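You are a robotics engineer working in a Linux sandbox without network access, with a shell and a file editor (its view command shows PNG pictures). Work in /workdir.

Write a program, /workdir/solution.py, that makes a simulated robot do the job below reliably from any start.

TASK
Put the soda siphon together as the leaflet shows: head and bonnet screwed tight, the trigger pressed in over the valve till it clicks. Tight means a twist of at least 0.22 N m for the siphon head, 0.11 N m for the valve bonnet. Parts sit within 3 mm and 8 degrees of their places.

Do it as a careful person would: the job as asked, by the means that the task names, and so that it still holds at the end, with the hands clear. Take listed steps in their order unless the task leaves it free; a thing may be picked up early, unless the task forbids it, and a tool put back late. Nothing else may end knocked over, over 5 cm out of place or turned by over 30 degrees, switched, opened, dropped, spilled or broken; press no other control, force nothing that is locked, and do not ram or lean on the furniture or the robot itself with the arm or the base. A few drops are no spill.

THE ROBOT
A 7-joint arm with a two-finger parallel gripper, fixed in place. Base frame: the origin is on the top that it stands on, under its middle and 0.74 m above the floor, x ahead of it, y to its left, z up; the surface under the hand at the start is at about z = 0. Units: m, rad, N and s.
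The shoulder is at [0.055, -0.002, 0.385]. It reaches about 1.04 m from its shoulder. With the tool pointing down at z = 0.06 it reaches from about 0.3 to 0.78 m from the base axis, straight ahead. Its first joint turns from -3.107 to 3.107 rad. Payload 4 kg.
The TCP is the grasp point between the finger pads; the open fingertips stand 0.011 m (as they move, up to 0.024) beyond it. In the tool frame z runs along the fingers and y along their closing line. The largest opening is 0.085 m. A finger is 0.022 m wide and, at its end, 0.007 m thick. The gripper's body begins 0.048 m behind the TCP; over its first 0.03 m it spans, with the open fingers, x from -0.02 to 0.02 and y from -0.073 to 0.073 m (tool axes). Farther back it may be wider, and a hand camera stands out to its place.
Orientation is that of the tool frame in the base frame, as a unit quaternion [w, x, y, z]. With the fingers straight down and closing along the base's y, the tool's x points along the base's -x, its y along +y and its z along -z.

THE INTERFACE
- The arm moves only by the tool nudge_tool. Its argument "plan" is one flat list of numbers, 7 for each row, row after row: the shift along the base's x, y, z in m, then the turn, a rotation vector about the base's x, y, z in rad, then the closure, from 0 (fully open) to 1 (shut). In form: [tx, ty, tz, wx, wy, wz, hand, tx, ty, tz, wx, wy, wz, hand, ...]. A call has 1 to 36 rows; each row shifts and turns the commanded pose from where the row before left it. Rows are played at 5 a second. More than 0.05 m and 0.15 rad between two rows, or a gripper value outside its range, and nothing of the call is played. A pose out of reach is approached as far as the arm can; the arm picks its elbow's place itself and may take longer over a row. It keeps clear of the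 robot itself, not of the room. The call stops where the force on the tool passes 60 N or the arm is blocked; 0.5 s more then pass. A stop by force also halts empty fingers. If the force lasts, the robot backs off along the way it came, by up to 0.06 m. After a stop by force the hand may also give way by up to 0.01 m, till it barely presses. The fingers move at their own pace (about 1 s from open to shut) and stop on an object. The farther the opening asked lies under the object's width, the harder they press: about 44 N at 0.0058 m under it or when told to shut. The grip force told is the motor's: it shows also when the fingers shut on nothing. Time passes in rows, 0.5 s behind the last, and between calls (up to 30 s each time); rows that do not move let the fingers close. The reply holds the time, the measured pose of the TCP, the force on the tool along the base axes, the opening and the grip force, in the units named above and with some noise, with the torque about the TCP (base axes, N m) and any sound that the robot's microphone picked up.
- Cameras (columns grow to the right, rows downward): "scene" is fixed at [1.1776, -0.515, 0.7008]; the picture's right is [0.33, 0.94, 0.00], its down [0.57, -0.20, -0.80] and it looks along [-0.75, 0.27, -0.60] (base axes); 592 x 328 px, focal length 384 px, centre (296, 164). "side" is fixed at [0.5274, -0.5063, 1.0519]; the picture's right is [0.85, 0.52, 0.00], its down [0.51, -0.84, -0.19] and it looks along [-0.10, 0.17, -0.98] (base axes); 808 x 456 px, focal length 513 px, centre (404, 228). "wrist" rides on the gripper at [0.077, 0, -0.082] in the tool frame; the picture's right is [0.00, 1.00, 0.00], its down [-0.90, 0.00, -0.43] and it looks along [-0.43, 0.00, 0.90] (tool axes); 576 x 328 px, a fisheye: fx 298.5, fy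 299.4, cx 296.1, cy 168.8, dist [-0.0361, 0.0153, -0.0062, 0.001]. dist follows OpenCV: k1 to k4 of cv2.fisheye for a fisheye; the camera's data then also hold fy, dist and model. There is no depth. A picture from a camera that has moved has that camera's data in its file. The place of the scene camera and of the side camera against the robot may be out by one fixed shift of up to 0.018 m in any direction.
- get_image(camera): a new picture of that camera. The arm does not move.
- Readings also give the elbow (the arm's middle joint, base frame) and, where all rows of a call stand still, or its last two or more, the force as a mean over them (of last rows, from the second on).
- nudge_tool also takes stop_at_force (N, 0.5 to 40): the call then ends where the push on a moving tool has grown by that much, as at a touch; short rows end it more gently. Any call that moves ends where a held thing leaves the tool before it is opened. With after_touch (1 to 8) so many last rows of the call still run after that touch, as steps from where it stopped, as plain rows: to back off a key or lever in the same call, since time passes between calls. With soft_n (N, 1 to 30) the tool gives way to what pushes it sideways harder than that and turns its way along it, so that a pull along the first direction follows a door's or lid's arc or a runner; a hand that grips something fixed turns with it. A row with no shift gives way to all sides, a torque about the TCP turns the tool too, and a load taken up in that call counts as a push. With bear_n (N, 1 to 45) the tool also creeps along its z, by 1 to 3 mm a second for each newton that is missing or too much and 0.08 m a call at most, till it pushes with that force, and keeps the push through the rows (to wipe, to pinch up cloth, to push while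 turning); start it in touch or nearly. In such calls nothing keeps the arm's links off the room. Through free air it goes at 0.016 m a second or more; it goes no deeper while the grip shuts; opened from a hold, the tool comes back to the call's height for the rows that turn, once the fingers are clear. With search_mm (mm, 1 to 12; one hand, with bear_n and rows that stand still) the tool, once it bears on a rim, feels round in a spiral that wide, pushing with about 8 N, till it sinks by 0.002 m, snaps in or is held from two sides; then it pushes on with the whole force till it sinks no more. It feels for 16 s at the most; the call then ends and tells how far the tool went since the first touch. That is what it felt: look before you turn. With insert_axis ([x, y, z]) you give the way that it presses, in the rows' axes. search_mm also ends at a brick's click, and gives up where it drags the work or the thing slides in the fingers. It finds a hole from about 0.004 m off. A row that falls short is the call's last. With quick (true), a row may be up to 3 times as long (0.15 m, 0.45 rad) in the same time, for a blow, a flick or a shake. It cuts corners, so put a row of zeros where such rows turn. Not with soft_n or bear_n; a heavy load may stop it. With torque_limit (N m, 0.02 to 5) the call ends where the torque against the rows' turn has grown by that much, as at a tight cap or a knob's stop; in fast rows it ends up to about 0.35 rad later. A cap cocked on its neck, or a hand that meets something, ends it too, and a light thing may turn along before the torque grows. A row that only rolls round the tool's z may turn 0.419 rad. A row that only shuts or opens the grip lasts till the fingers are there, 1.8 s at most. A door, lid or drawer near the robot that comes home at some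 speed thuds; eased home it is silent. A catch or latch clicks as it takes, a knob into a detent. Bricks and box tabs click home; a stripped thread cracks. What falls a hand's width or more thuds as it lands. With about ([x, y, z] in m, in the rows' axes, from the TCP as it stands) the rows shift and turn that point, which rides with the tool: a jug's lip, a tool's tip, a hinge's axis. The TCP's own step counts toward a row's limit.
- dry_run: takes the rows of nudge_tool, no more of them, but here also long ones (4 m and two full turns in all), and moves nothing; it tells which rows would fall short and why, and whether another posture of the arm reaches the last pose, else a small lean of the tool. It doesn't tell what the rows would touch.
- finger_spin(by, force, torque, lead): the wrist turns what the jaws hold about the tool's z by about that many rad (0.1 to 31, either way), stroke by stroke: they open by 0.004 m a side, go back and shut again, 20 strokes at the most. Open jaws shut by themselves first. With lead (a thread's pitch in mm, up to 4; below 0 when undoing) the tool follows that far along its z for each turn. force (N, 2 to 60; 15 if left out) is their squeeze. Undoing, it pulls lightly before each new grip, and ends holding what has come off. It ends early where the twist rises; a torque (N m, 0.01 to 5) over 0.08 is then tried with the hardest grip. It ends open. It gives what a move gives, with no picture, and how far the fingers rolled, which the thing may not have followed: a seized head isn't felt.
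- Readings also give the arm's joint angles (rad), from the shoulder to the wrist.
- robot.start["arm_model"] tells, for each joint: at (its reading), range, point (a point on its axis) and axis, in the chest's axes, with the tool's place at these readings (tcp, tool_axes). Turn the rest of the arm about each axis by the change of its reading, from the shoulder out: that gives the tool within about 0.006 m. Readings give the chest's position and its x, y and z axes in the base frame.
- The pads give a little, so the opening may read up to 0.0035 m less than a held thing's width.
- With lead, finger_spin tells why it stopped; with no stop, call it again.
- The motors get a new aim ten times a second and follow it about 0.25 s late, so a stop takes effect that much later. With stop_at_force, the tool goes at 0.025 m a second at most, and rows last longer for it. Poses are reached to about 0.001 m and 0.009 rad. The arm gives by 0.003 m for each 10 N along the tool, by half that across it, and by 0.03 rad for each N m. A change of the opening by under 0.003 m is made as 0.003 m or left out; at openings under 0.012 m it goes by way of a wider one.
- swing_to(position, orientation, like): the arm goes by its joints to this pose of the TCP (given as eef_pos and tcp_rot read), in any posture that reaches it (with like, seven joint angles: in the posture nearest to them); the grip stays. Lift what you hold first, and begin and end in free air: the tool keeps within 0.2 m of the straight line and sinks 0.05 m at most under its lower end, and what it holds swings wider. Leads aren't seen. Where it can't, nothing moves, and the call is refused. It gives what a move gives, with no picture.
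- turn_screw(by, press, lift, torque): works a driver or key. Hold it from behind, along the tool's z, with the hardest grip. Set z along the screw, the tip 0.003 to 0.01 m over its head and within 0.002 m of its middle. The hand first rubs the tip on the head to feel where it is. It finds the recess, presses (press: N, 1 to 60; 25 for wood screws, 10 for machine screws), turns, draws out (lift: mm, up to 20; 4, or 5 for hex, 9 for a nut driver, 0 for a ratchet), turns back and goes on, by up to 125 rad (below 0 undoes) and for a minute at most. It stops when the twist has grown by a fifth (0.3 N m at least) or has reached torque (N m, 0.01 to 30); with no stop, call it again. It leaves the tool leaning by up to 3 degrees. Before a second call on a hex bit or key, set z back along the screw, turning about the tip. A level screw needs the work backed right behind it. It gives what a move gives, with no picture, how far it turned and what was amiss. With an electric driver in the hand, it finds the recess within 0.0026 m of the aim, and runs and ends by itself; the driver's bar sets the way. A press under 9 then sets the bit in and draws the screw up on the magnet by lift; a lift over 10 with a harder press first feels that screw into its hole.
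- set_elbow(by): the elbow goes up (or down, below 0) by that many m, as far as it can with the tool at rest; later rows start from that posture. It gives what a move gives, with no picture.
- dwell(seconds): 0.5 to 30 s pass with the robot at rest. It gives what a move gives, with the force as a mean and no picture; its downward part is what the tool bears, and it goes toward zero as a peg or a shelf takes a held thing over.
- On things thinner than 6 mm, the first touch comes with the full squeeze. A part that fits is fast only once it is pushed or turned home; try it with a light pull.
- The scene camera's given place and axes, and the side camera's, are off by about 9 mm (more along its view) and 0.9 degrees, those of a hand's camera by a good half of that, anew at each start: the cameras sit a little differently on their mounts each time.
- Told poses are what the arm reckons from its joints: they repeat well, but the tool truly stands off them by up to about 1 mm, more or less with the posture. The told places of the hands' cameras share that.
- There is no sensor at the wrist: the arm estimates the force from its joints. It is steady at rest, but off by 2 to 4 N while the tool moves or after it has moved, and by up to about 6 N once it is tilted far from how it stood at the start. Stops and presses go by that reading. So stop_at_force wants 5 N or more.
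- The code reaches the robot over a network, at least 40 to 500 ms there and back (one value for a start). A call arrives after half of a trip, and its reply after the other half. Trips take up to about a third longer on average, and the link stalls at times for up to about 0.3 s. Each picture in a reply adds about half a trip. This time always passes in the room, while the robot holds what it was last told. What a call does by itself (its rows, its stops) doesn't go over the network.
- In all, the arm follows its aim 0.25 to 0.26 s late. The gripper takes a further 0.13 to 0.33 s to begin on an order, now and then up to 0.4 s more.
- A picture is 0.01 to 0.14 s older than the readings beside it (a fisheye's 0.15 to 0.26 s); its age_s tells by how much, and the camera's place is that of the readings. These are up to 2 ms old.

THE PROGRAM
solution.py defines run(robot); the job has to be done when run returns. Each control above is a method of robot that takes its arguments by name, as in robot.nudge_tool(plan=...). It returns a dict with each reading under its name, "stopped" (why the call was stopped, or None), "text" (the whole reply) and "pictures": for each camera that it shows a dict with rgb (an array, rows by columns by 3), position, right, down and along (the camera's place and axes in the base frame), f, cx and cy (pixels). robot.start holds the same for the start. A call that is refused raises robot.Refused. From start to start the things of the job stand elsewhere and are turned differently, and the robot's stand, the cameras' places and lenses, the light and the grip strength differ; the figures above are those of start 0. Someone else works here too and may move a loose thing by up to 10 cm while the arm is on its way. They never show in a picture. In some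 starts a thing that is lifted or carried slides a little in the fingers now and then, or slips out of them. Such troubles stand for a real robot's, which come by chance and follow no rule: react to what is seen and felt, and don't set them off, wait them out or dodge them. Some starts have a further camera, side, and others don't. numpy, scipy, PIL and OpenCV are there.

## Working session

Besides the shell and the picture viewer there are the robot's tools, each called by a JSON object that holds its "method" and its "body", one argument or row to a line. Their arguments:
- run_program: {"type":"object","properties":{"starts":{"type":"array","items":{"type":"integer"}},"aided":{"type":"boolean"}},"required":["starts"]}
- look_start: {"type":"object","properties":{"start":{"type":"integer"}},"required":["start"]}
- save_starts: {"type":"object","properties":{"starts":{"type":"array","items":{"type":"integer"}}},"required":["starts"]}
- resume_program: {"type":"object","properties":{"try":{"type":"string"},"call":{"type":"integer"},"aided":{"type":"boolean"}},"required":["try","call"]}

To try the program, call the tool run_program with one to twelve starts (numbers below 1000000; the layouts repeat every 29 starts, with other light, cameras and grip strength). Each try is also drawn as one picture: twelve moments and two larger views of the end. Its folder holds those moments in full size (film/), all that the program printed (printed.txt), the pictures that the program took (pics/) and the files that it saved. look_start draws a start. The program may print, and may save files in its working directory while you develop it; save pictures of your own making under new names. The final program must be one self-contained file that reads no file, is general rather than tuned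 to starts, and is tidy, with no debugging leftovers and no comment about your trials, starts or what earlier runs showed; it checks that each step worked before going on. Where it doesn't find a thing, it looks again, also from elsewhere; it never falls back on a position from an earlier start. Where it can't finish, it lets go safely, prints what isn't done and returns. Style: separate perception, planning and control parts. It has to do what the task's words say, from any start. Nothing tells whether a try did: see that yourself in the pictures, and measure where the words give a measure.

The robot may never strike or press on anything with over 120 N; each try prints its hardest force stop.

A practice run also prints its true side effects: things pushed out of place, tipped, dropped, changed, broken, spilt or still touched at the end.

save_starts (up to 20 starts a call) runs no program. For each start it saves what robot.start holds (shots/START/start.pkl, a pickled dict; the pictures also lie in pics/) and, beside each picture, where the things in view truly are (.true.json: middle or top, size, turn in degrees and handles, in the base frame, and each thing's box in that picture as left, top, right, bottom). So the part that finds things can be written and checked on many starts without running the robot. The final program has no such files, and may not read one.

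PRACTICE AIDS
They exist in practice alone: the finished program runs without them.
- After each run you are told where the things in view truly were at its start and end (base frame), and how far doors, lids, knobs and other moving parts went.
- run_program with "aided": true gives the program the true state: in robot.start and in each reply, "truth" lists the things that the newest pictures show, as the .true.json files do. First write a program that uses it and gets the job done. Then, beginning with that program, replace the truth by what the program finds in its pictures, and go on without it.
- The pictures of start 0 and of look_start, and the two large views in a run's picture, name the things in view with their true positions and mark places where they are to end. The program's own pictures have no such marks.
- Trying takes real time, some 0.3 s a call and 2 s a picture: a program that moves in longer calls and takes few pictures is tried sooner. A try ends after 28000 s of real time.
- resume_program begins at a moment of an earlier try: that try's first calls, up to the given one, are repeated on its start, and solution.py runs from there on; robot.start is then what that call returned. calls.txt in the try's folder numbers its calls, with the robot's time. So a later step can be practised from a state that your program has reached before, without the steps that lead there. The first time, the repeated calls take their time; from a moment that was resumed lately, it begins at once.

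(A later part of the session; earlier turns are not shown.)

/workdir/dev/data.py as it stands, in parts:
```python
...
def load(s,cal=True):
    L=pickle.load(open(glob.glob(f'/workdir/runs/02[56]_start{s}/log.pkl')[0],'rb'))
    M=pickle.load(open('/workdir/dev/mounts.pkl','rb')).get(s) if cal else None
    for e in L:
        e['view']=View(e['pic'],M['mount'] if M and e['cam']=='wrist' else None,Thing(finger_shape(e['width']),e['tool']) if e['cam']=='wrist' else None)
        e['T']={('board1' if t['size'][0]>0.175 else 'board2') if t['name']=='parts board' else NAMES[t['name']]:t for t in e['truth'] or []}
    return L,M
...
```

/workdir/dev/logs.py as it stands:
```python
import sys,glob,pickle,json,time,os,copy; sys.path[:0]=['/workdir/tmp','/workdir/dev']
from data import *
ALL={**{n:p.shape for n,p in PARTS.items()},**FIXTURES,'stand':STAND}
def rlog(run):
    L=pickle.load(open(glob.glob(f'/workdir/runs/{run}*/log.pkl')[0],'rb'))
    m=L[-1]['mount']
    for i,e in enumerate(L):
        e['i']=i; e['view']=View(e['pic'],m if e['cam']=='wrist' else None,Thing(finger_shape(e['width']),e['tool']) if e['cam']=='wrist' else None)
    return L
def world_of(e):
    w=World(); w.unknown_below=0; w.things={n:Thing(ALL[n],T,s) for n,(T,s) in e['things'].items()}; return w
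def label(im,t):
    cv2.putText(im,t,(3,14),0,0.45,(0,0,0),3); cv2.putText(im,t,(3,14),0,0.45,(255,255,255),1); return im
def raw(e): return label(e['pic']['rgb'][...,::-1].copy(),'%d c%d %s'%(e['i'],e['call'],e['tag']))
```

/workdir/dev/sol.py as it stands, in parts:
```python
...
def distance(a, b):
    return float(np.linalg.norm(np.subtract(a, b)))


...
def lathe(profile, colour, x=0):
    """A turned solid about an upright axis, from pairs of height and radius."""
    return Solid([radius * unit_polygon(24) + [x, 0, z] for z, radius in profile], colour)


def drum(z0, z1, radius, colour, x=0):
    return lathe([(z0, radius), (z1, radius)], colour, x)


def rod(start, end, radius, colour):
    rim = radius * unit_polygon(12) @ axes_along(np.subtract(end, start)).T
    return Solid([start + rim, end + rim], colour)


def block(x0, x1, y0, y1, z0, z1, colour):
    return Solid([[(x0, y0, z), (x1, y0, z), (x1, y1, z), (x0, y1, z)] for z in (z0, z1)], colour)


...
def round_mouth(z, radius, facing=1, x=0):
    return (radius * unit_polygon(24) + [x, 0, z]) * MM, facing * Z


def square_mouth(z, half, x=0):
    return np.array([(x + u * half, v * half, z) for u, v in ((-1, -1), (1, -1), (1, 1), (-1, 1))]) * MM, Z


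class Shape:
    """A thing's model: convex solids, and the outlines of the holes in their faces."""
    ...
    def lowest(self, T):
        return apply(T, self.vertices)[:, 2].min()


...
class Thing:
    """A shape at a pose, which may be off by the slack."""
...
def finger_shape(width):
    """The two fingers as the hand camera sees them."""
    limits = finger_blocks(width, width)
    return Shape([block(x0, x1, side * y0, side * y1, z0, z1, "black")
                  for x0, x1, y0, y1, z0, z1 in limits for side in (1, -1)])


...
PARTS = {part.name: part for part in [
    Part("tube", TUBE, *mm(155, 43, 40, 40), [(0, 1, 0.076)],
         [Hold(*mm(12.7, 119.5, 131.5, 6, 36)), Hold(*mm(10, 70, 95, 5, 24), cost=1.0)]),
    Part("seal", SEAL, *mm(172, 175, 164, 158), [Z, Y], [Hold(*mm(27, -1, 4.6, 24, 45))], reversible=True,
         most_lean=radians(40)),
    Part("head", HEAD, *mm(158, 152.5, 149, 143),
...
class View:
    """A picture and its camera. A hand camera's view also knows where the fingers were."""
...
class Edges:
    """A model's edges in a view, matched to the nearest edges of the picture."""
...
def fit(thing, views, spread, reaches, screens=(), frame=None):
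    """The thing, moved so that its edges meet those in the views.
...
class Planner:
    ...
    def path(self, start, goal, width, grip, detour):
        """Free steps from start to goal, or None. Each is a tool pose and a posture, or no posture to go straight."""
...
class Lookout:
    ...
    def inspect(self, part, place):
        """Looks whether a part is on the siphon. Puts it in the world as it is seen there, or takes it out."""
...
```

```bash
cd /workdir && cat src/c2_finding.py
```

```text
class Clues:
    """What some views tell about a shape that is sought, leaving out what other things cover."""

    def __init__(self, shape, views, others=(), grounds=()):
        """The grounds are things that the shape may lie on; they cover it only where they stand in front."""
        self.shape, self.views, self.grounds, self.screens = shape, views, grounds, [*others, *grounds]
        self.known, self.maps = [], []
        for view in views:
            covered = np.zeros(view.rgb.shape[:2], np.uint8)
            for other in others:
                if (other.middle - view.eye) @ view.pose[:3, 2] > 0:
                    view.silhouette(other.shape.solids, other.pose, covered)
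            known = (view.unblocked > cv2.dilate(covered, np.ones((3, 3), np.uint8))).astype(np.float32)
            self.known.append(known)
            self.maps.append({colour: view.evidence(colour) * known for colour in shape.samples})

    def blobs(self, colour, height):
        """Where patches of a colour, of a size that suits the shape, meet a level plane."""
        area, places = 4 * np.prod(np.sort(self.shape.half)[:2]), []
        for view, maps in zip(self.views, self.maps):
            patches = cv2.morphologyEx((maps[colour] > 0.2).astype(np.uint8), cv2.MORPH_CLOSE, np.ones((3, 3)))
            _, _, stats, centres = cv2.connectedComponentsWithStats(patches)
            points = view.on_plane(centres[1:], height)
            sizes = stats[1:, cv2.CC_STAT_AREA] * (np.linalg.norm(points - view.eye, axis=1) / view.focal[0]) ** 2
            good = (stats[1:, cv2.CC_STAT_AREA] > 5) & (sizes > 0.08 * area) & (sizes < 40 * self.shape.radius ** 2)
            places += list(points[good])
        return places

    def fill(self, poses, nearest=5):
        """For each of an array of poses, how well the colours there bear the shape out."""
        middles = poses[..., :3, :3] @ self.shape.middle + poses[..., :3, 3]
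        middle = middles.reshape(-1, 3).mean(axis=0)
        worth = np.array([(0.1 + view.shows(middle[None])[0]) / view.pixel_size(middle) ** 2 for view in self.views])
        total, seen = 0, 0
        for i in np.argsort(-worth)[:nearest]:
            view = self.views[i]
            for colour, points in self.shape.samples.items():
                placed = points @ np.swapaxes(poses[..., :3, :3], -1, -2) + poses[..., None, :3, 3]
                pixels = view.project(placed.reshape(-1, len(points), 3))
                total += view.sample(self.maps[i][colour], pixels).sum(axis=1) * worth[i]
                seen += (0.2 + 0.8 * view.sample(self.known[i], pixels)).sum(axis=1) * worth[i]
        return (total / seen).reshape(poses.shape[:-2])

    def cover(self, poses):
        """For each of an array of poses, how much of the shape's colour its outlines take in, and how little else."""
        solid, total = self.shape.solids[0], np.zeros(poses.shape[:-2])
        corners = solid.corners @ np.swapaxes(poses[..., :3, :3], -1, -2) + poses[..., None, :3, 3]
        for view, maps in zip(self.views, self.maps):
            small = cv2.resize(maps[solid.colour], None, fx=0.25, fy=0.25, interpolation=cv2.INTER_AREA)
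            pixels = np.clip(view.project(corners) / 4, -500, 500).astype(np.int32)
            for index in np.ndindex(total.shape):
                mask = cv2.fillConvexPoly(np.zeros(small.shape, np.uint8), cv2.convexHull(pixels[index]), 1)
                total[index] += np.vdot(small, mask)
        return total

    def climb(self, poses, score, leaning=False):
        """The poses, each slid and turned on its top to where it scores best, and their scores."""
        poses, radius = np.array(poses), self.shape.radius
        for step in radius * np.array([0.4, 0.3, 0.2, 0.15, 0.1, 0.07, 0.05, 0.03] if not leaning else
                                      [0.2, 0.2, 0.15, 0.15, 0.1, 0.1, 0.07, 0.07, 0.05, 0.05, 0.03, 0.03]):
            around = np.tile(np.eye(4), (len(poses), 1, 1))
            around[:, :3, 3] = poses[:, :3, :3] @ self.shape.middle + poses[:, :3, 3]
            moves = [np.eye(4)] + [shift(step * heading(a)) for a in circle(6)]
            moves += [turn(Z, sign * step / radius) for sign in (1, -1)]
            if leaning:
                moves += [shift(0, 0, sign * step / 2) for sign in (1, -1)]
                moves += [turn(heading(a), step / radius) for a in circle(6)]
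            tried = around[:, None] @ np.array(moves) @ (np.linalg.inv(around) @ poses)[:, None]
            scores = score(tried)
            poses = tried[np.arange(len(poses)), scores.argmax(axis=1)]
        return poses, scores.max(axis=1)

    def best_views(self, thing, count):
        points = apply(thing.pose, np.vstack(list(self.shape.samples.values())))
        worth = [view.sample(known, view.project(points)[None]).mean() ** 2 / view.pixel_size(thing.middle)
                 for view, known in zip(self.views, self.known)]
        return [i for i in np.argsort(worth)[::-1][:count] if worth[i] > 0.15 * max(worth)]

    def in_sight(self, thing, view, pixels):
        """For each pixel of a thing's outline, whether no ground stands in front of the thing there."""
        stride = 1 + len(pixels) // 500
        rays = view.rays(pixels[::stride])
        nearest = np.full(len(rays), np.inf)
        for ground in self.grounds:
            if ground.is_near(view.eye, rays):
                nearest = np.minimum(nearest, ground.depths(view.eye, rays))
        return np.repeat(thing.depths(view.eye, rays) <= nearest + 2 * MM, stride)[:len(pixels)]

    def colour_match(self, thing):
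        """Near 1 where a thing fills its outline with its colours, and they don't spill over it."""
        inside, outside, area, rim = 0, 0, 1, 1
        for i in self.best_views(thing, 4):
            view, maps, known = self.views[i], self.maps[i], self.known[i]
            values, whole = np.full(known.shape, -1, np.float32), np.zeros(known.shape, np.uint8)
            for colour in maps:
                mask = view.silhouette([solid for solid in self.shape.solids if solid.colour == colour], thing.pose)
                values, whole = np.where(mask, np.maximum(values, maps[colour]), values), whole | mask
            ring = cv2.dilate(whole, np.ones((13, 13), np.uint8)) > cv2.dilate(whole, np.ones((5, 5), np.uint8))
            seen = self.in_sight(thing, view, np.argwhere(whole)[:, ::-1])
            inside += values[whole > 0] @ seen
            area += (0.2 + 0.8 * known[whole > 0] * seen).sum()
            outside += np.max([maps[colour][ring] for colour in maps], axis=0).clip(0).sum()
            rim += known[ring].sum()
        return inside / area - 2 * outside / rim

    def quality(self, thing):
        """Well over 1 for a thing that is truly there, by its colours and its edges."""
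        views = [self.views[i] for i in self.best_views(thing, 4)]
        return self.colour_match(thing) + self.shape.shine + edge_match(thing, views, self.screens) if views else -1.0

    def shortlist(self, seeds, count, score):
        """The likeliest poses, from lists of first guesses, one list for each place."""
        climbs = [self.climb(poses, score) for poses in seeds]
        matches = [self.colour_match(Thing(self.shape, poses[fills.argmax()])) for poses, fills in climbs]
        return [T for i in np.argsort(matches)[::-1][:3] if matches[i] > max(matches) - 0.35
                for T in distinct(*climbs[i], self.shape, count)]

    def refine(self, T, spread, count=4):
        thing = Thing(self.shape, T)
        views = [self.views[i] for i in self.best_views(thing, count)]
        wide = [6, 4] if self.shape.radius > 0.07 else []
        return fit(thing, views, spread, wide + [3, 2, 2, 1.5, 1, 1], self.screens) if views else thing

    def polish(self, thing):
        """The best of the fits that start round a thing, as a fit may lock onto the wrong side of a rim."""
        fits = [self.refine(shift(3 * MM * heading(azimuth)) @ thing.pose, FLAT) for azimuth in circle(6)]
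        return max([thing, *fits], key=self.quality)


def distinct(poses, scores, shape, count):
    """The best-scored poses, leaving out those that put the shape much where a better one does."""
    points, kept = np.vstack(list(shape.samples.values())), []
    for i in np.argsort(scores)[::-1]:
        placed = apply(poses[i], points)
        gaps = [np.linalg.norm(placed[:, None] - apply(T, points), axis=2).min(axis=1).max() for T in kept
                if T[2, :3] @ poses[i][2, :3] > 0.5]
        if min(gaps, default=1) > 0.25 * shape.radius + 2 * MM:
            kept.append(poses[i])
        if len(kept) == count:
            break
    return kept


def spaced(places, gap):
    kept = []
    for place in places:
        if all(np.linalg.norm(place[:2] - other[:2]) > gap for other in kept):
            kept.append(place)
    return kept


class Table:
    """A map of where the views have shown the bare table."""

    CELL, CORNER, CELLS = 5 * MM, np.array([-0.4, -1.0]), (400, 340)

    def __init__(self):
        rows, columns = np.indices(self.CELLS)
        self.points = np.dstack([self.CORNER[0] + columns * self.CELL, self.CORNER[1] + rows * self.CELL, 0 * rows])
        self.bare, self.outline = np.zeros(self.CELLS, bool), None

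    def update(self, views, screens):
        for view in views:
            covered = np.zeros(view.rgb.shape[:2], np.uint8)
            for thing in screens:
                view.silhouette(thing.shape.solids, thing.pose, covered)
            bare = ((view.evidence("table") > 0.5) & (view.unblocked > covered)).astype(np.uint8)
            steep = np.linalg.norm(self.points - view.eye, axis=2) < 2.2 * view.eye[2]
            self.bare |= steep & (view.sample(cv2.erode(bare, np.ones((3, 3))), view.project(self.points)) > 0)

    def trace(self):
        """Draws the outline round what has been seen of the table."""
        solid = cv2.morphologyEx(self.bare.astype(np.uint8), cv2.MORPH_OPEN, np.ones((5, 5)))
        _, labels, stats, _ = cv2.connectedComponentsWithStats(solid)
        areas = stats[1:, cv2.CC_STAT_AREA]
        large = 1 + np.flatnonzero(areas > max(0.02 / self.CELL ** 2, 0.2 * areas.max(initial=0)))
        if len(large):
            self.outline = cv2.convexHull(self.points[np.isin(labels, large)][:, :2].astype(np.float32))

    def side_toward(self, direction):
        """The outward normal of that side of the table which faces most nearly in a direction."""
        angle = radians(cv2.minAreaRect(self.outline)[2])
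        return max((heading(angle + quarter) for quarter in circle(4)), key=lambda normal: normal @ direction)

    def bare_share(self, point, radius):
        """How much of the ground round a point has been seen to be bare table."""
        near = np.hypot(self.points[..., 0] - point[0], self.points[..., 1] - point[1]) < radius
        return self.bare[near].sum() / max(near.sum(), 1)

    def depth(self, point):
        """How far inside the table's edge a point lies."""
        if self.outline is None:
            return 1.0
        return cv2.pointPolygonTest(self.outline, (float(point[0]), float(point[1])), True)


PLAUSIBLE, SURE = 0.55, 0.9
FLAT = np.array([5 * MM, 5 * MM, 0, 0, 0, 0.15])
LEANING = np.array([5 * MM, 5 * MM, 4 * MM, 0.15, 0.15, 0.15])


class Finder:
    """Finds the fixtures and the parts in views."""

    def __init__(self, world):
        self.world, self.table = world, world.table

    def clues(self, name, shape, views, on_siphon=False):
        others = {other: thing for other, thing in self.world.things.items() if other != name}
        grounds = list(others) if on_siphon else [board for board in BOARDS if board in others and name in PARTS]
        return Clues(shape, views, [others[other] for other in others if other not in grounds],
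                     [others[ground] for ground in grounds])

    def fixture(self, name, views, places=None):
        """A fixture that stands on the table, and its quality."""
        shape = FIXTURES[name]
        clues = self.clues(name, shape, views)
        if places is None:
            places = [place for place in clues.blobs(shape.solids[0].colour, shape.solids[0].vertices[:, 2].mean())
                      if self.table.depth(place) > 0 and 0.1 < hypot(*place[:2]) < 1.1]
        seeds = [[shift(*place[:2], 0) @ turn(Z, yaw) for yaw in ([0] if shape is BOTTLE else circle(8))]
                 for place in spaced(places, 0.5 * shape.radius)]
        poses = clues.shortlist(seeds, 2, clues.cover if shape is LEAFLET else clues.fill)
        poses += [turned(T, pi * Z) for T in poses if name in BOARDS]
        things = [clues.refine(T, FLAT * [4, 4, 0, 0, 0, 1]) for T in poses]
        return max(((thing, clues.quality(thing)) for thing in things), key=lambda pair: pair[1],
                   default=(None, -1))

    def tops(self, place, reach):
        """The heights of the tops within reach of a place."""
        heights = {0.0}
        for board in (self.world.things[name] for name in BOARDS if name in self.world.things):
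            beyond = (np.abs(apply(inverse(board.pose), place)) - board.shape.half)[:2].max()
            if beyond < -reach:
                return {BOARD_TOP}
            if beyond < reach:
                heights.add(BOARD_TOP)
        return heights

    def may_lean(self, name, thing):
        """Whether something stands near enough for the thing to lean on it."""
        box = thing.pose @ shift(thing.shape.middle)
        return self.world.box_clearance(box, np.zeros((1, 3)), thing.shape.half[None], skip=(name,)) < 6 * MM

    def part(self, part, views, near=None, radius=0.15, avoid=()):
        """A loose part, anywhere on the table or within a radius of a point, and its quality."""
        shape = part.shape
        clues = self.clues(part.name, shape, views)

        def allowed(place):
            return (self.table.depth(place) > -0.01 and (near is None or distance(place[:2], near[:2]) < radius)
                    and all(distance(place[:2], other[:2]) > 20 * MM for other in avoid)
                    and hypot(*place[:2]) > 0.17 and self.table.bare_share(place, 0.09) > 0.2)

        places = [place for place in clues.blobs(shape.solids[-1].colour, 15 * MM) if allowed(place)]
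        poses = clues.shortlist([[shift(*place[:2], top) @ turn(Z, yaw) @ shape.resting(up)
                                  for top in self.tops(place, shape.radius) for up in part.rests
                                  for yaw in ([0] if part.is_round and abs(up[2]) == 1 else circle(12))]
                                 for place in spaced(places, 0.5 * shape.radius)], 5, clues.fill)
        things = [clues.refine(T, FLAT) for T in poses]
        if part.name in BOARD_SEATS and "tube board" in self.world.things:
            seat = self.world.things["tube board"].pose @ BOARD_SEATS[part.name]
            things += [clues.refine(seat, FLAT)] if allowed(seat[:3, 3]) else []
        if things:
            likeliest = max(things, key=clues.quality)
            things[things.index(likeliest)] = clues.polish(likeliest)
        ranked = sorted(((clues.quality(thing), thing) for thing in things), key=lambda pair: -pair[0])
        known = [thing.pose for name, thing in self.world.things.items() if name == part.name]
        for _, thing in ranked[:3]:
            if self.may_lean(part.name, thing):
                nearby = [T for T in known if distance(apply(T, shape.middle), thing.middle) < 10 * MM]
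                for T in (thing.pose, clues.climb([thing.pose], clues.fill, leaning=True)[0][0], *nearby):
                    leaning = clues.refine(clues.refine(T, LEANING).pose, LEANING)
                    if np.abs((leaning.pose - thing.pose)[2]) @ [*shape.half, 1] > 2 * MM:
                        ranked.append((clues.quality(leaning) - 0.05, leaning))
        quality, thing = max(ranked, key=lambda pair: pair[0], default=(-1, None))
        return self.right_way_round(thing, clues) if thing and shape is BONNET else thing, quality

    @staticmethod
    def right_way_round(thing, clues):
        """A thing or its reverse, whichever has more of its mouths along edges of the views."""
        views = [clues.views[i] for i in clues.best_views(thing, 4)]
        return max(thing, replace(thing, pose=thing.shape.reversed(thing.pose)),
                   key=lambda one: sum((Edges(view, one, 1, clues.screens).weights - 0.4).sum() for view in views))

    @staticmethod
    def in_hand(part, expected, pads, view):
        """A held part, which may have slid along the pads or turned between them. The pads are a tool pose."""
        shape, clues, held = part.shape, Clues(part.shape, [view]), inverse(pads) @ expected

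        def slides(poses):
            moves = inverse(pads) @ np.asarray(poses) @ inverse(held)
            return np.stack([moves[..., 0, 3] / (4 * MM), moves[..., 2, 3] / (4 * MM), moves[..., 0, 2] / 0.1], axis=-1)

        def merit(thing):
            """A part slides downward more readily than any other way."""
            slide, down = slides(thing.pose), -pads[2, :3:2]
            sunk = max(slide[:2] @ down, 0)
            oddness = hypot(sunk, 3.5 * distance(slide[:2], sunk * down), slide[2])
            return edge_match(thing, [view]) + 0.3 * clues.colour_match(thing) - 0.03 * oddness

        grid = itertools.product(np.linspace(-8, 8, 13) * MM, np.linspace(-4, 8, 7) * MM, np.linspace(-0.21, 0.21, 7))
        poses = np.array([pads @ shift(x, 0, z) @ turn(Y, angle) @ held for x, z, angle in grid])
        steps, guesses = slides(poses), []
        for i in np.argsort(0.03 * np.linalg.norm(steps, axis=1) - outline_contrast(shape, expected, poses, view)):
            if len(guesses) < 8 and all(np.abs(steps[i] - steps[j]).max() > 0.6 for j in guesses):
                guesses.append(i)
        sight = pose(axes_along(apply(expected, shape.middle) - view.eye, pads[:3, 0]), pads[:3, 3])
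        tight, loose = np.r_[mm(1, 0.3, 0.35), 0.015, 0.04, 0.015], np.r_[mm(2, 0.3, 2), 0.015, 0.06, 0.015]
        near = fit(Thing(shape, expected), [view], tight, (4, 3, 2, 1.5, 1, 1), frame=sight)
        far = max((fit(Thing(shape, T), [view], loose, (3, 2, 1.5, 1, 1), frame=pads)
                   for T in [expected, *poses[guesses]]), key=merit)
        return far if merit(far) > merit(near) + (0.02 if part.name in ("head", "bonnet", "trigger") else 0.2) else near

    def on_siphon(self, part, place, views, least):
        """A part at its place on the siphon, or resting over it. None if no fit has the least quality."""
        clues = self.clues(part.name, part.shape, views, on_siphon=True)
        spread = np.array([1.5 * MM, 1.5 * MM, 3 * MM, 0.06, 0.06, 0 if part.is_round else 0.12])
        guesses = [shift(0, 0, height - place[2, 3]) @ place for height in {part.seat, part.release, part.entry}]
        if part.name == "head":
            cores = [fit(Thing(HEAD_CORE, T), views, spread, (3, 2, 2, 1.5, 1, 1), clues.screens) for T in guesses]
            things = [self.head_round(max(cores, key=lambda core: edge_match(core, views, clues.screens)), clues)]
        else:
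            things = [clues.refine(T, spread) for T in guesses]
        best = max(things, key=clues.quality)
        if clues.quality(best) < SURE or tilt_of(best.pose) > radians(5):
            yaws = circle(1 if part.is_round else 8)
            cocked = self.cocked([T @ turn(Z, yaw) for T in (best.pose, *guesses) for yaw in yaws], clues)
            if part.name == "head":
                cocked = clues.refine(self.head_round(cocked, clues).pose, LEANING)
            best = cocked if clues.quality(cocked) > max(clues.quality(best) + 0.05, SURE) else best
        return best if clues.quality(best) > least else None

    @staticmethod
    def cocked(guesses, clues):
        """The best fit among the poses that lean away from some guesses."""
        seeds = [turned(T, 0.55 * heading(azimuth)) for T in guesses for azimuth in circle(8)]
        poses = distinct(*clues.climb(seeds, clues.fill, leaning=True), clues.shape, 4)
        return max((clues.refine(clues.refine(T, LEANING).pose, LEANING) for T in [guesses[0], *poses]),
                   key=clues.quality)

    @staticmethod
    def head_round(core, clues):
        """The whole head, turned about its round core so that its spout and socket are where the views have them."""
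        poses = np.array([core.pose @ turn(Z, yaw) for yaw in circle(60)])
        qualities = np.array([clues.quality(Thing(HEAD, T)) for T in poses])
        peaks = np.flatnonzero((qualities >= np.roll(qualities, 1)) & (qualities >= np.roll(qualities, -1)))
        spread = np.array([0.5 * MM, 0.5 * MM, 1 * MM, 0.02, 0.02, 0.3])
        heads = [fit(Thing(HEAD, poses[i]), clues.views, spread, (3, 2, 2, 1.5, 1, 1), clues.screens, poses[i])
                 for i in sorted(peaks, key=lambda i: -qualities[i])[:4]]
        return max(heads, key=lambda head: clues.quality(head) + 0.15 * head.pose[:3, 0] @ core.pose[:3, 0])

    def in_valve(self, part, place, views):
        """The stem or the spring in the head, or None. Both are told by where the stem's brass rod shows."""
        def blueness(radius, low, high):
            """Along the near side of a stretch of the axis. The least of any view, as shiny brass may look grey."""
            least = np.inf
            for view in views:
                toward = unit((view.eye - place[:3, 3]) * [1, 1, 0])
                line = place[:3, 3] * [1, 1, 0] + radius * toward + np.linspace(low * Z, high * Z, 6)
                lines = line + np.multiply.outer(mm(-1, 0, 1), np.cross(Z, toward))[:, None]
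                least = min(least, view.sample(view.hues, view.project(lines))[..., 1].mean(axis=1).min())
            return least

        mouth = PARTS["stem"].entry
        foot, tip = blueness(*mm(5.2, 202.5, 206)) < 0, blueness(*mm(3.2, 211, 220)) < -0.2
        heights = {("stem", True, True): part.seat, ("spring", False, True): part.seat, ("spring", False, False): mouth}
        height = heights.get((part.name, foot, tip))
        return height and Thing(part.shape, shift(0, 0, height - place[2, 3]) @ place)
```

```bash
cd /workdir && cat > tmp/ms0.py <<'E'
import sys; sys.path[:0]=['dev','tmp']
from logs import *
# groups of views of one part at rest, with the pose that the program found
D={n:[] for n in PARTS}
for d in sorted(sum([glob.glob(f'/workdir/runs/{p}_start*') for p in ('044','047')],[])):
    run=d.split('/')[-1]; L=pickle.load(open(d+'/log.pkl','rb')); m=L[-1]['mount']
    for n in PARTS:
        for tag in ('locate:','inspect:'):
            I=[i for i,e in enumerate(L[:-1]) if e['tag']==tag+n and L[i+1]['tag']!=tag+n and L[i-1]['tag']==tag+n and n in L[i+1]['things']]
            for i in I[-1:]: D[n].append(dict(run=run,tag=tag,E=L[i-1:i+1],mount=m,after=L[i+1]['things']))
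for n in PARTS: pickle.dump(D[n],open(f'tmp/ms_{n}.pkl','wb')); print(n,len(D[n]))
E
python tmp/ms0.py
cat > tmp/ms.py <<'E'
import sys; sys.path[:0]=['dev','tmp']
from logs import *
def head(r0=21,z0=20.2,z1=30.9,r1=15.7,z2=47.6,r2=10,z3=58,sx=44,sz=39.1,ex=58.1,ez=20,sr=5,s0=-39.3,s1=-24.4,sw=7.5,st=48.5,mh=5.7,b0=31,b1=34.8,bw=6.8,m0=16.1,m1=6.9):
    return Shape([lathe([(0,r0),(z0,r0),(z1,r1)],'steel'),drum(z1,z2,r1,'steel'),drum(z2,z3,r2,'steel'),rod([10,0,sz],[sx,0,sz],sr,'steel'),rod([sx,0,sz],[ex,0,ez],sr,'steel'),block(s0,-12,-bw,bw,b0,b1,'steel'),block(s0,s1,-sw,sw,b1,st,'steel')],[round_mouth(0,m0,-1),round_mouth(z3,m1),square_mouth(st,mh,(s0+s1)/2)],shine=.3)
def tube(r=5,z1=101,z2=106,r2=7.4,z3=115,z4=118,r3=13.5,z5=131.5,r5=6.35):
    return Shape([drum(0,z1,r,'white'),lathe([(z1,r),(z2,r2),(z3,r2)],'white'),drum(z3,z4,r3,'white'),drum(z4,z5,r5,'white')])
def seal(h=4.6,r=13.5,m=6.7): return Shape([drum(0,h,r,'red')],[round_mouth(h,m),round_mouth(0,m,-1)])
def stem(h=6.6,r=6.2,H=45.5,r2=3.2): return Shape([drum(0,h,r,'black'),drum(h,H,r2,'brass')])
def spring(h=23.4,r=5.8): return Shape([drum(0,h,r,'steel')])
def bonnet(h=21.8,r=16.1,m=3.7): return Shape([drum(0,h,r,'brass')],[round_mouth(h,m),round_mouth(0,12.4,-1)])
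import inspect
def data(n):
    D=pickle.load(open(f'tmp/ms_{n}.pkl','rb')); D=[d for d in D if d['tag']=='locate:' or n in('head','bonnet','seal','tube')]
    for d in D:
        d['views']=[View(e['pic'],d['mount'],Thing(finger_shape(e['width']),e['tool'])) for e in d['E']]
        d['T']=d['after'][n][0]; d['screens']=[Thing(ALL[k],T,s) for k,(T,s) in d['after'].items() if k!=n and distance(T[:2,3],d['T'][:2,3])<.09]
    return D
if __name__=='__main__':
  for n in sys.argv[1:]:
    f=globals()[n]; P={k:v.default for k,v in inspect.signature(f).parameters.items()}; D=data(n)
    for d in D:
        d['T']=fit(Thing(f(),d['T']),d['views'],np.array([2e-3,2e-3,1e-3,.05,.05,.05]) if n=='head' and d['tag']=='locate:' else np.array([2e-3,2e-3,0,0,0,.1]),(3,2,1.5,1,1),d['screens']).pose
        if n=='head' and d['tag']=='locate:': print(d['run'],d['T'][2].round(3),'%.1f'%(f().lowest(d['T'])*1e3),d['E'][1]['T'].get('head',{}).get('tilt'))
    def score(P):
        s=f(**P); return np.mean([sum((Edges(v,Thing(s,d['T']),1,d['screens']).weights-.3).sum() for v in d['views']) for d in D])
    base=score(P)
    for k in P:
        ds=[-2.5,-1.8,-1.2,-.6,.6,1.2,1.8,2.5]; print(n,k,P[k],' '.join('%5.1f'%(score({**P,k:P[k]+x})-base) for x in ds),flush=True)
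E
export OMP_NUM_THREADS=1; time (python tmp/ms.py head > tmp/a.txt 2>&1 & python tmp/ms.py tube seal stem spring bonnet > tmp/b.txt 2>&1; wait); cat tmp/a.txt tmp/b.txt
```

```text
tube 44
seal 44
head 43
stem 42
spring 42
bonnet 41
trigger 20
044_start100 [-0.03 -0.98 -0.18  0.03] 0.3 100
044_start101 [-0.27  0.95 -0.17  0.02] 0.2 100
044_start90 [-0.24  0.96 -0.17  0.02] -2.6 100
044_start91 [-0.26  0.95 -0.17  0.03] 0.4 100
044_start92 [-0.26  0.95 -0.17  0.02] -0.3 100
044_start93 [-0.25  0.95 -0.19  0.02] -0.4 100
044_start94 [-0.26  0.95 -0.18  0.02] -0.7 100
044_start95 [-0.25  0.95 -0.18  0.02] -0.4 100
044_start96 [-0.27  0.95 -0.18  0.02] -0.4 100
044_start97 [-0.26  0.95 -0.18  0.02] -0.3 100
044_start98 [-0.24  0.95 -0.17  0.02] -1.0 100
044_start99 [-0.26  0.95 -0.18  0.02] -0.4 100
047_start102 [-0.26  0.95 -0.18  0.02] -0.7 100
047_start103 [-0.26  0.95 -0.18  0.02] -0.7 100
047_start104 [-0.26  0.95 -0.18  0.02] -0.4 100
047_start105 [-0.25  0.95 -0.18  0.02] -0.2 100
047_start106 [-0.26  0.95 -0.18  0.02] -0.2 100
047_start107 [-0.26  0.95 -0.17  0.02] -0.6 100
047_start109 [-0.26  0.95 -0.18  0.02] -0.3 100
047_start111 [-0.27  0.94 -0.19  0.03] 0.1 100
047_start112 [-0.27  0.95 -0.18  0.03] 0.5 100
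047_start113 [-0.26  0.95 -0.17  0.02] -0.2 100
head r0 21 -60.7 -55.3 -37.1 -10.3 -16.5 -47.7 -68.0 -75.8
head z0 20.2  -6.3  -4.3  -2.1  -1.0   1.0   0.7  -0.4  -2.2
head z1 30.9 -37.7 -33.0 -26.0 -11.3  -8.6 -21.3 -28.3 -32.2
head r1 15.7 -80.0 -76.0 -66.0 -35.6 -11.9 -54.2 -77.4 -87.3
head z2 47.6 -36.2 -28.5 -19.8  -6.9  -8.7 -18.9 -24.5 -29.6
head r2 10   0.9  -2.2  -8.7 -11.6  15.2   7.0 -13.1 -24.9
head z3 58 -12.7  -6.0  -1.9   1.1  -6.1 -11.7 -13.4 -13.0
head sx 44  -7.4  -4.5  -1.6   0.1  -2.3  -5.3  -9.6 -13.0
head sz 39.1 -26.6 -21.4 -13.5  -3.7  -6.7 -15.9 -21.9 -26.4
head ex 58.1 -19.0 -15.1 -10.3  -3.5  -1.3  -7.9 -13.3 -19.4
head ez 20 -18.3 -14.4  -8.5  -2.6  -1.7  -6.1 -10.5 -14.5
head sr 5 -33.9 -36.2 -36.5 -18.5 -20.8 -55.9 -69.2 -73.6
head s0 -39.3 -41.0 -39.4 -30.6 -11.3 -11.0 -23.5 -26.2 -29.9
head s1 -24.4 -19.4 -17.4 -14.8  -6.8  -7.7 -18.8 -23.1 -24.2
head sw 7.5 -19.3  -8.9  -8.3  -2.9 -10.9 -22.9 -29.7 -36.3
head st 48.5 -29.4 -22.1  -9.6   2.3  -9.4 -19.5 -24.4 -28.5
head mh 5.7 -14.8 -12.7 -12.1  -8.1  -7.3  -9.4  -1.3 -12.3
head b0 31 -21.1 -19.3 -15.9  -7.8  -2.2  -7.3 -12.7 -15.7
head b1 34.8  -4.1 -10.9 -13.3  -7.8   0.5   0.4  -4.7 -13.2
head bw 6.8 -14.4 -12.3 -10.7  -4.7   1.1  -7.5 -13.5 -18.8
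head m0 16.1  -3.4  -3.5  -3.6  -2.2   1.7  -0.3  -4.1  -7.1
head m1 6.9 -10.3  -8.8  -6.5  -3.1   0.4   0.5  -4.4 -11.1
tube r 5 -25.4 -24.2 -22.0 -11.6  -9.0 -20.9 -21.7 -21.4
tube z1 101  -1.7  -1.3  -1.0  -0.6   0.7   0.1   0.5   0.6
tube z2 106  -0.5  -0.0  -0.5   0.2  -0.1   0.5   0.3   0.2
tube r2 7.4   0.3   0.4   0.4   0.0  -0.2  -0.5  -0.9  -2.4
tube z3 115 -13.1 -11.6  -9.2  -5.9   2.3   1.5   1.0   2.4
tube z4 118 -31.9 -26.0 -18.7  -8.0  -1.5 -12.1 -24.7 -35.5
tube r3 13.5 -67.2 -64.6 -61.4 -36.5 -18.1 -45.6 -53.1 -62.6
tube z5 131.5 -15.8 -11.2  -4.6   0.5  -5.7 -10.9 -13.7 -16.3
tube r5 6.35 -39.6 -36.1 -28.3 -14.0 -21.8 -43.8 -50.4 -52.6
seal h 4.6 -53.0 -44.1 -27.9 -10.2  -4.4 -19.8 -38.8 -55.8
seal r 13.5 -108.5 -100.9 -95.5 -46.1 -37.3 -69.1 -84.3 -97.8
seal m 6.7 -19.9 -19.4 -16.3 -10.4  -2.9 -19.6 -30.5 -33.9
stem h 6.6  -9.4  -7.6  -5.1  -2.2  -0.8  -2.9  -5.3  -8.4
stem r 6.2 -27.3 -33.7 -31.5 -14.0 -11.5 -34.9 -49.1 -55.0
stem H 45.5  -9.6  -6.6  -3.9  -1.3  -0.5  -1.6  -2.1  -3.6
stem r2 3.2 -72.8 -65.8 -55.0 -33.1 -27.9 -76.7 -88.7 -82.8
spring h 23.4  -3.9  -3.1  -1.8  -0.2  -1.3  -3.2  -5.4  -6.5
spring r 5.8 -23.2 -14.7 -13.8  -8.7 -15.5 -46.2 -66.5 -73.6
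bonnet h 21.8 -58.4 -43.0 -25.4  -8.4  -5.0 -20.6 -39.3 -56.9
bonnet r 16.1 -142.1 -137.3 -115.4 -53.1 -40.6 -112.7 -144.5 -151.7
bonnet m 3.7 -14.0 -13.9 -13.8  -9.9  -3.5 -17.1 -23.2 -25.4
real	1m14.813s
user	1m41.562s
sys	0m0.727s
```

```bash
cd /workdir && cat tmp/ev1.py tmp/evs.py | cut -c1-260; ls -t tmp/*.txt | head -12
```

```text
# close-view location of loose parts, on logs: quality and error
import sys; sys.path[:0]=['dev','tmp']
from logs import *
def groups(L,prefix):
    G=[]
    for e in L:
        if e['tag'].startswith(prefix):
            if G and G[-1][-1]['i']==e['i']-1 and G[-1][-1]['tag']==e['tag']: G[-1].append(e)
            else: G.append([e])
    return G
def full_world(e,L):
    w=world_of(e); w.table.bare[:]=True; w.table.outline=e.get('outline'); return w
if __name__=='__main__':
  for run in sys.argv[1].split(','):
    L=rlog(run+'/' if False else run); names=sys.argv[2].split(',') if len(sys.argv)>2 else list(PARTS); seen=set()
    for G in groups(L,'locate:'):
        n=G[0]['tag'].split(':')[1]
        if n not in names: continue
        C=[e for e in G if n in e['T'] and abs(distance(e['view'].eye,e['T'][n]['centre'])-.18)<.06 and np.abs(e['view'].project(np.array(e['T'][n]['centre']))-[296,127]).max()<60][:2]
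        if len(C)<2: continue
        t=C[-1]['T'][n]; key=(n,tuple(np.round(t['centre'],2)))
        if key in seen: continue
        seen.add(key); w=full_world(C[0],L); w.things.pop(n,None); t0=time.process_time()
        th,q=Finder(w).part(PARTS[n],[e['view'] for e in C],np.array(t['centre']))
        print('L',run,'c%d'%C[-1]['call'],n,'q %.2f'%q,*(['err %.1f tilt %.0f/%d'%(distance(th.middle,t['centre'])*1e3,np.degrees(tilt_of(th.pose)),t['tilt'])] if th else []),'cpu %.1f'%(time.process_time()-t0),flush=True)
    for G in groups(L,'inspect:'):
        n=G[0]['tag'].split(':')[1]; order=list(PARTS)
        for m in [n]+[x for x in order[order.index(n)+1:][:1]]:
            if m in('stem','spring') or m not in names: continue
            e=L[min(G[-1]['i']+1,len(L)-1)] if m!=n else G[0]
            w=full_world(e,L); w.things.pop(m,None); p=PARTS[m]
            if m not in('tube','seal','head') and 'head' not in w.things: continue
            T=w.things['bottle' if m in('tube','seal','head') else 'head'].pose; place=shift(*T[:2,3],p.seat)@turn(Z,yaw_of(T))
            if m=='trigger': place=place@shift(TRIGGER_SOCKET)
            if m=='head' and 'head' in e['things']: place=shift(place[:3,3])@turn(Z,yaw_of(e['things']['head'][0]))
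            V=[e['view'] for e in G[:2]]; F=Finder(w); t0=time.process_time(); th=F.on_siphon(p,place,V,-9); q=F.clues(m,p.shape,V,True).quality(th); t=G[1]['T'].get(m) if len(G)>1 else None
            there=bool(t) and t['centre'][2]>.1 and distance(t['centre'][:2],place[:2,3])<.05
            print('S' if there else 'N',run,'c%d'%G[0]['call'],m,'q %.2f'%q,*(['err %.1f tilt %.0f/%d'%(distance(th.middle,t['centre'])*1e3,np.degrees(tilt_of(th.pose)),t['tilt'])] if there else []),'cpu %.1f'%(time.process_time()-t0),flush=True)
import sys,numpy as np,collections
for f in sys.argv[1:]:
    D=collections.defaultdict(list); print('==',f)
    for l in open(f):
        p=l.split()
        if p and p[0] in 'LSN' and len(p)>5: D[p[0],p[3]].append((float(p[5]),float(p[7]) if p[6]=='err' else 0,float(p[-1])))
        else: print(l,end='')
    for k in sorted(D):
        a=np.array(D[k]); s=np.sort(a[:,0]); print(*k,'n',len(a),'q low',s[:3],'med %.2f'%np.median(s),'high',s[-2:],'err med %.1f'%np.median(a[:,1]),np.sort(a[:,1])[-3:],'cpu %.1f'%a[:,2].mean())
tmp/a.txt
tmp/b.txt
tmp/cov_trig.txt
tmp/cov_b.txt
tmp/cov_a.txt
tmp/cov_new.txt
tmp/cov_old.txt
tmp/o1.txt
tmp/ev_new.txt
tmp/p4.txt
tmp/ev_old.txt
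tmp/p2_after.txt
```

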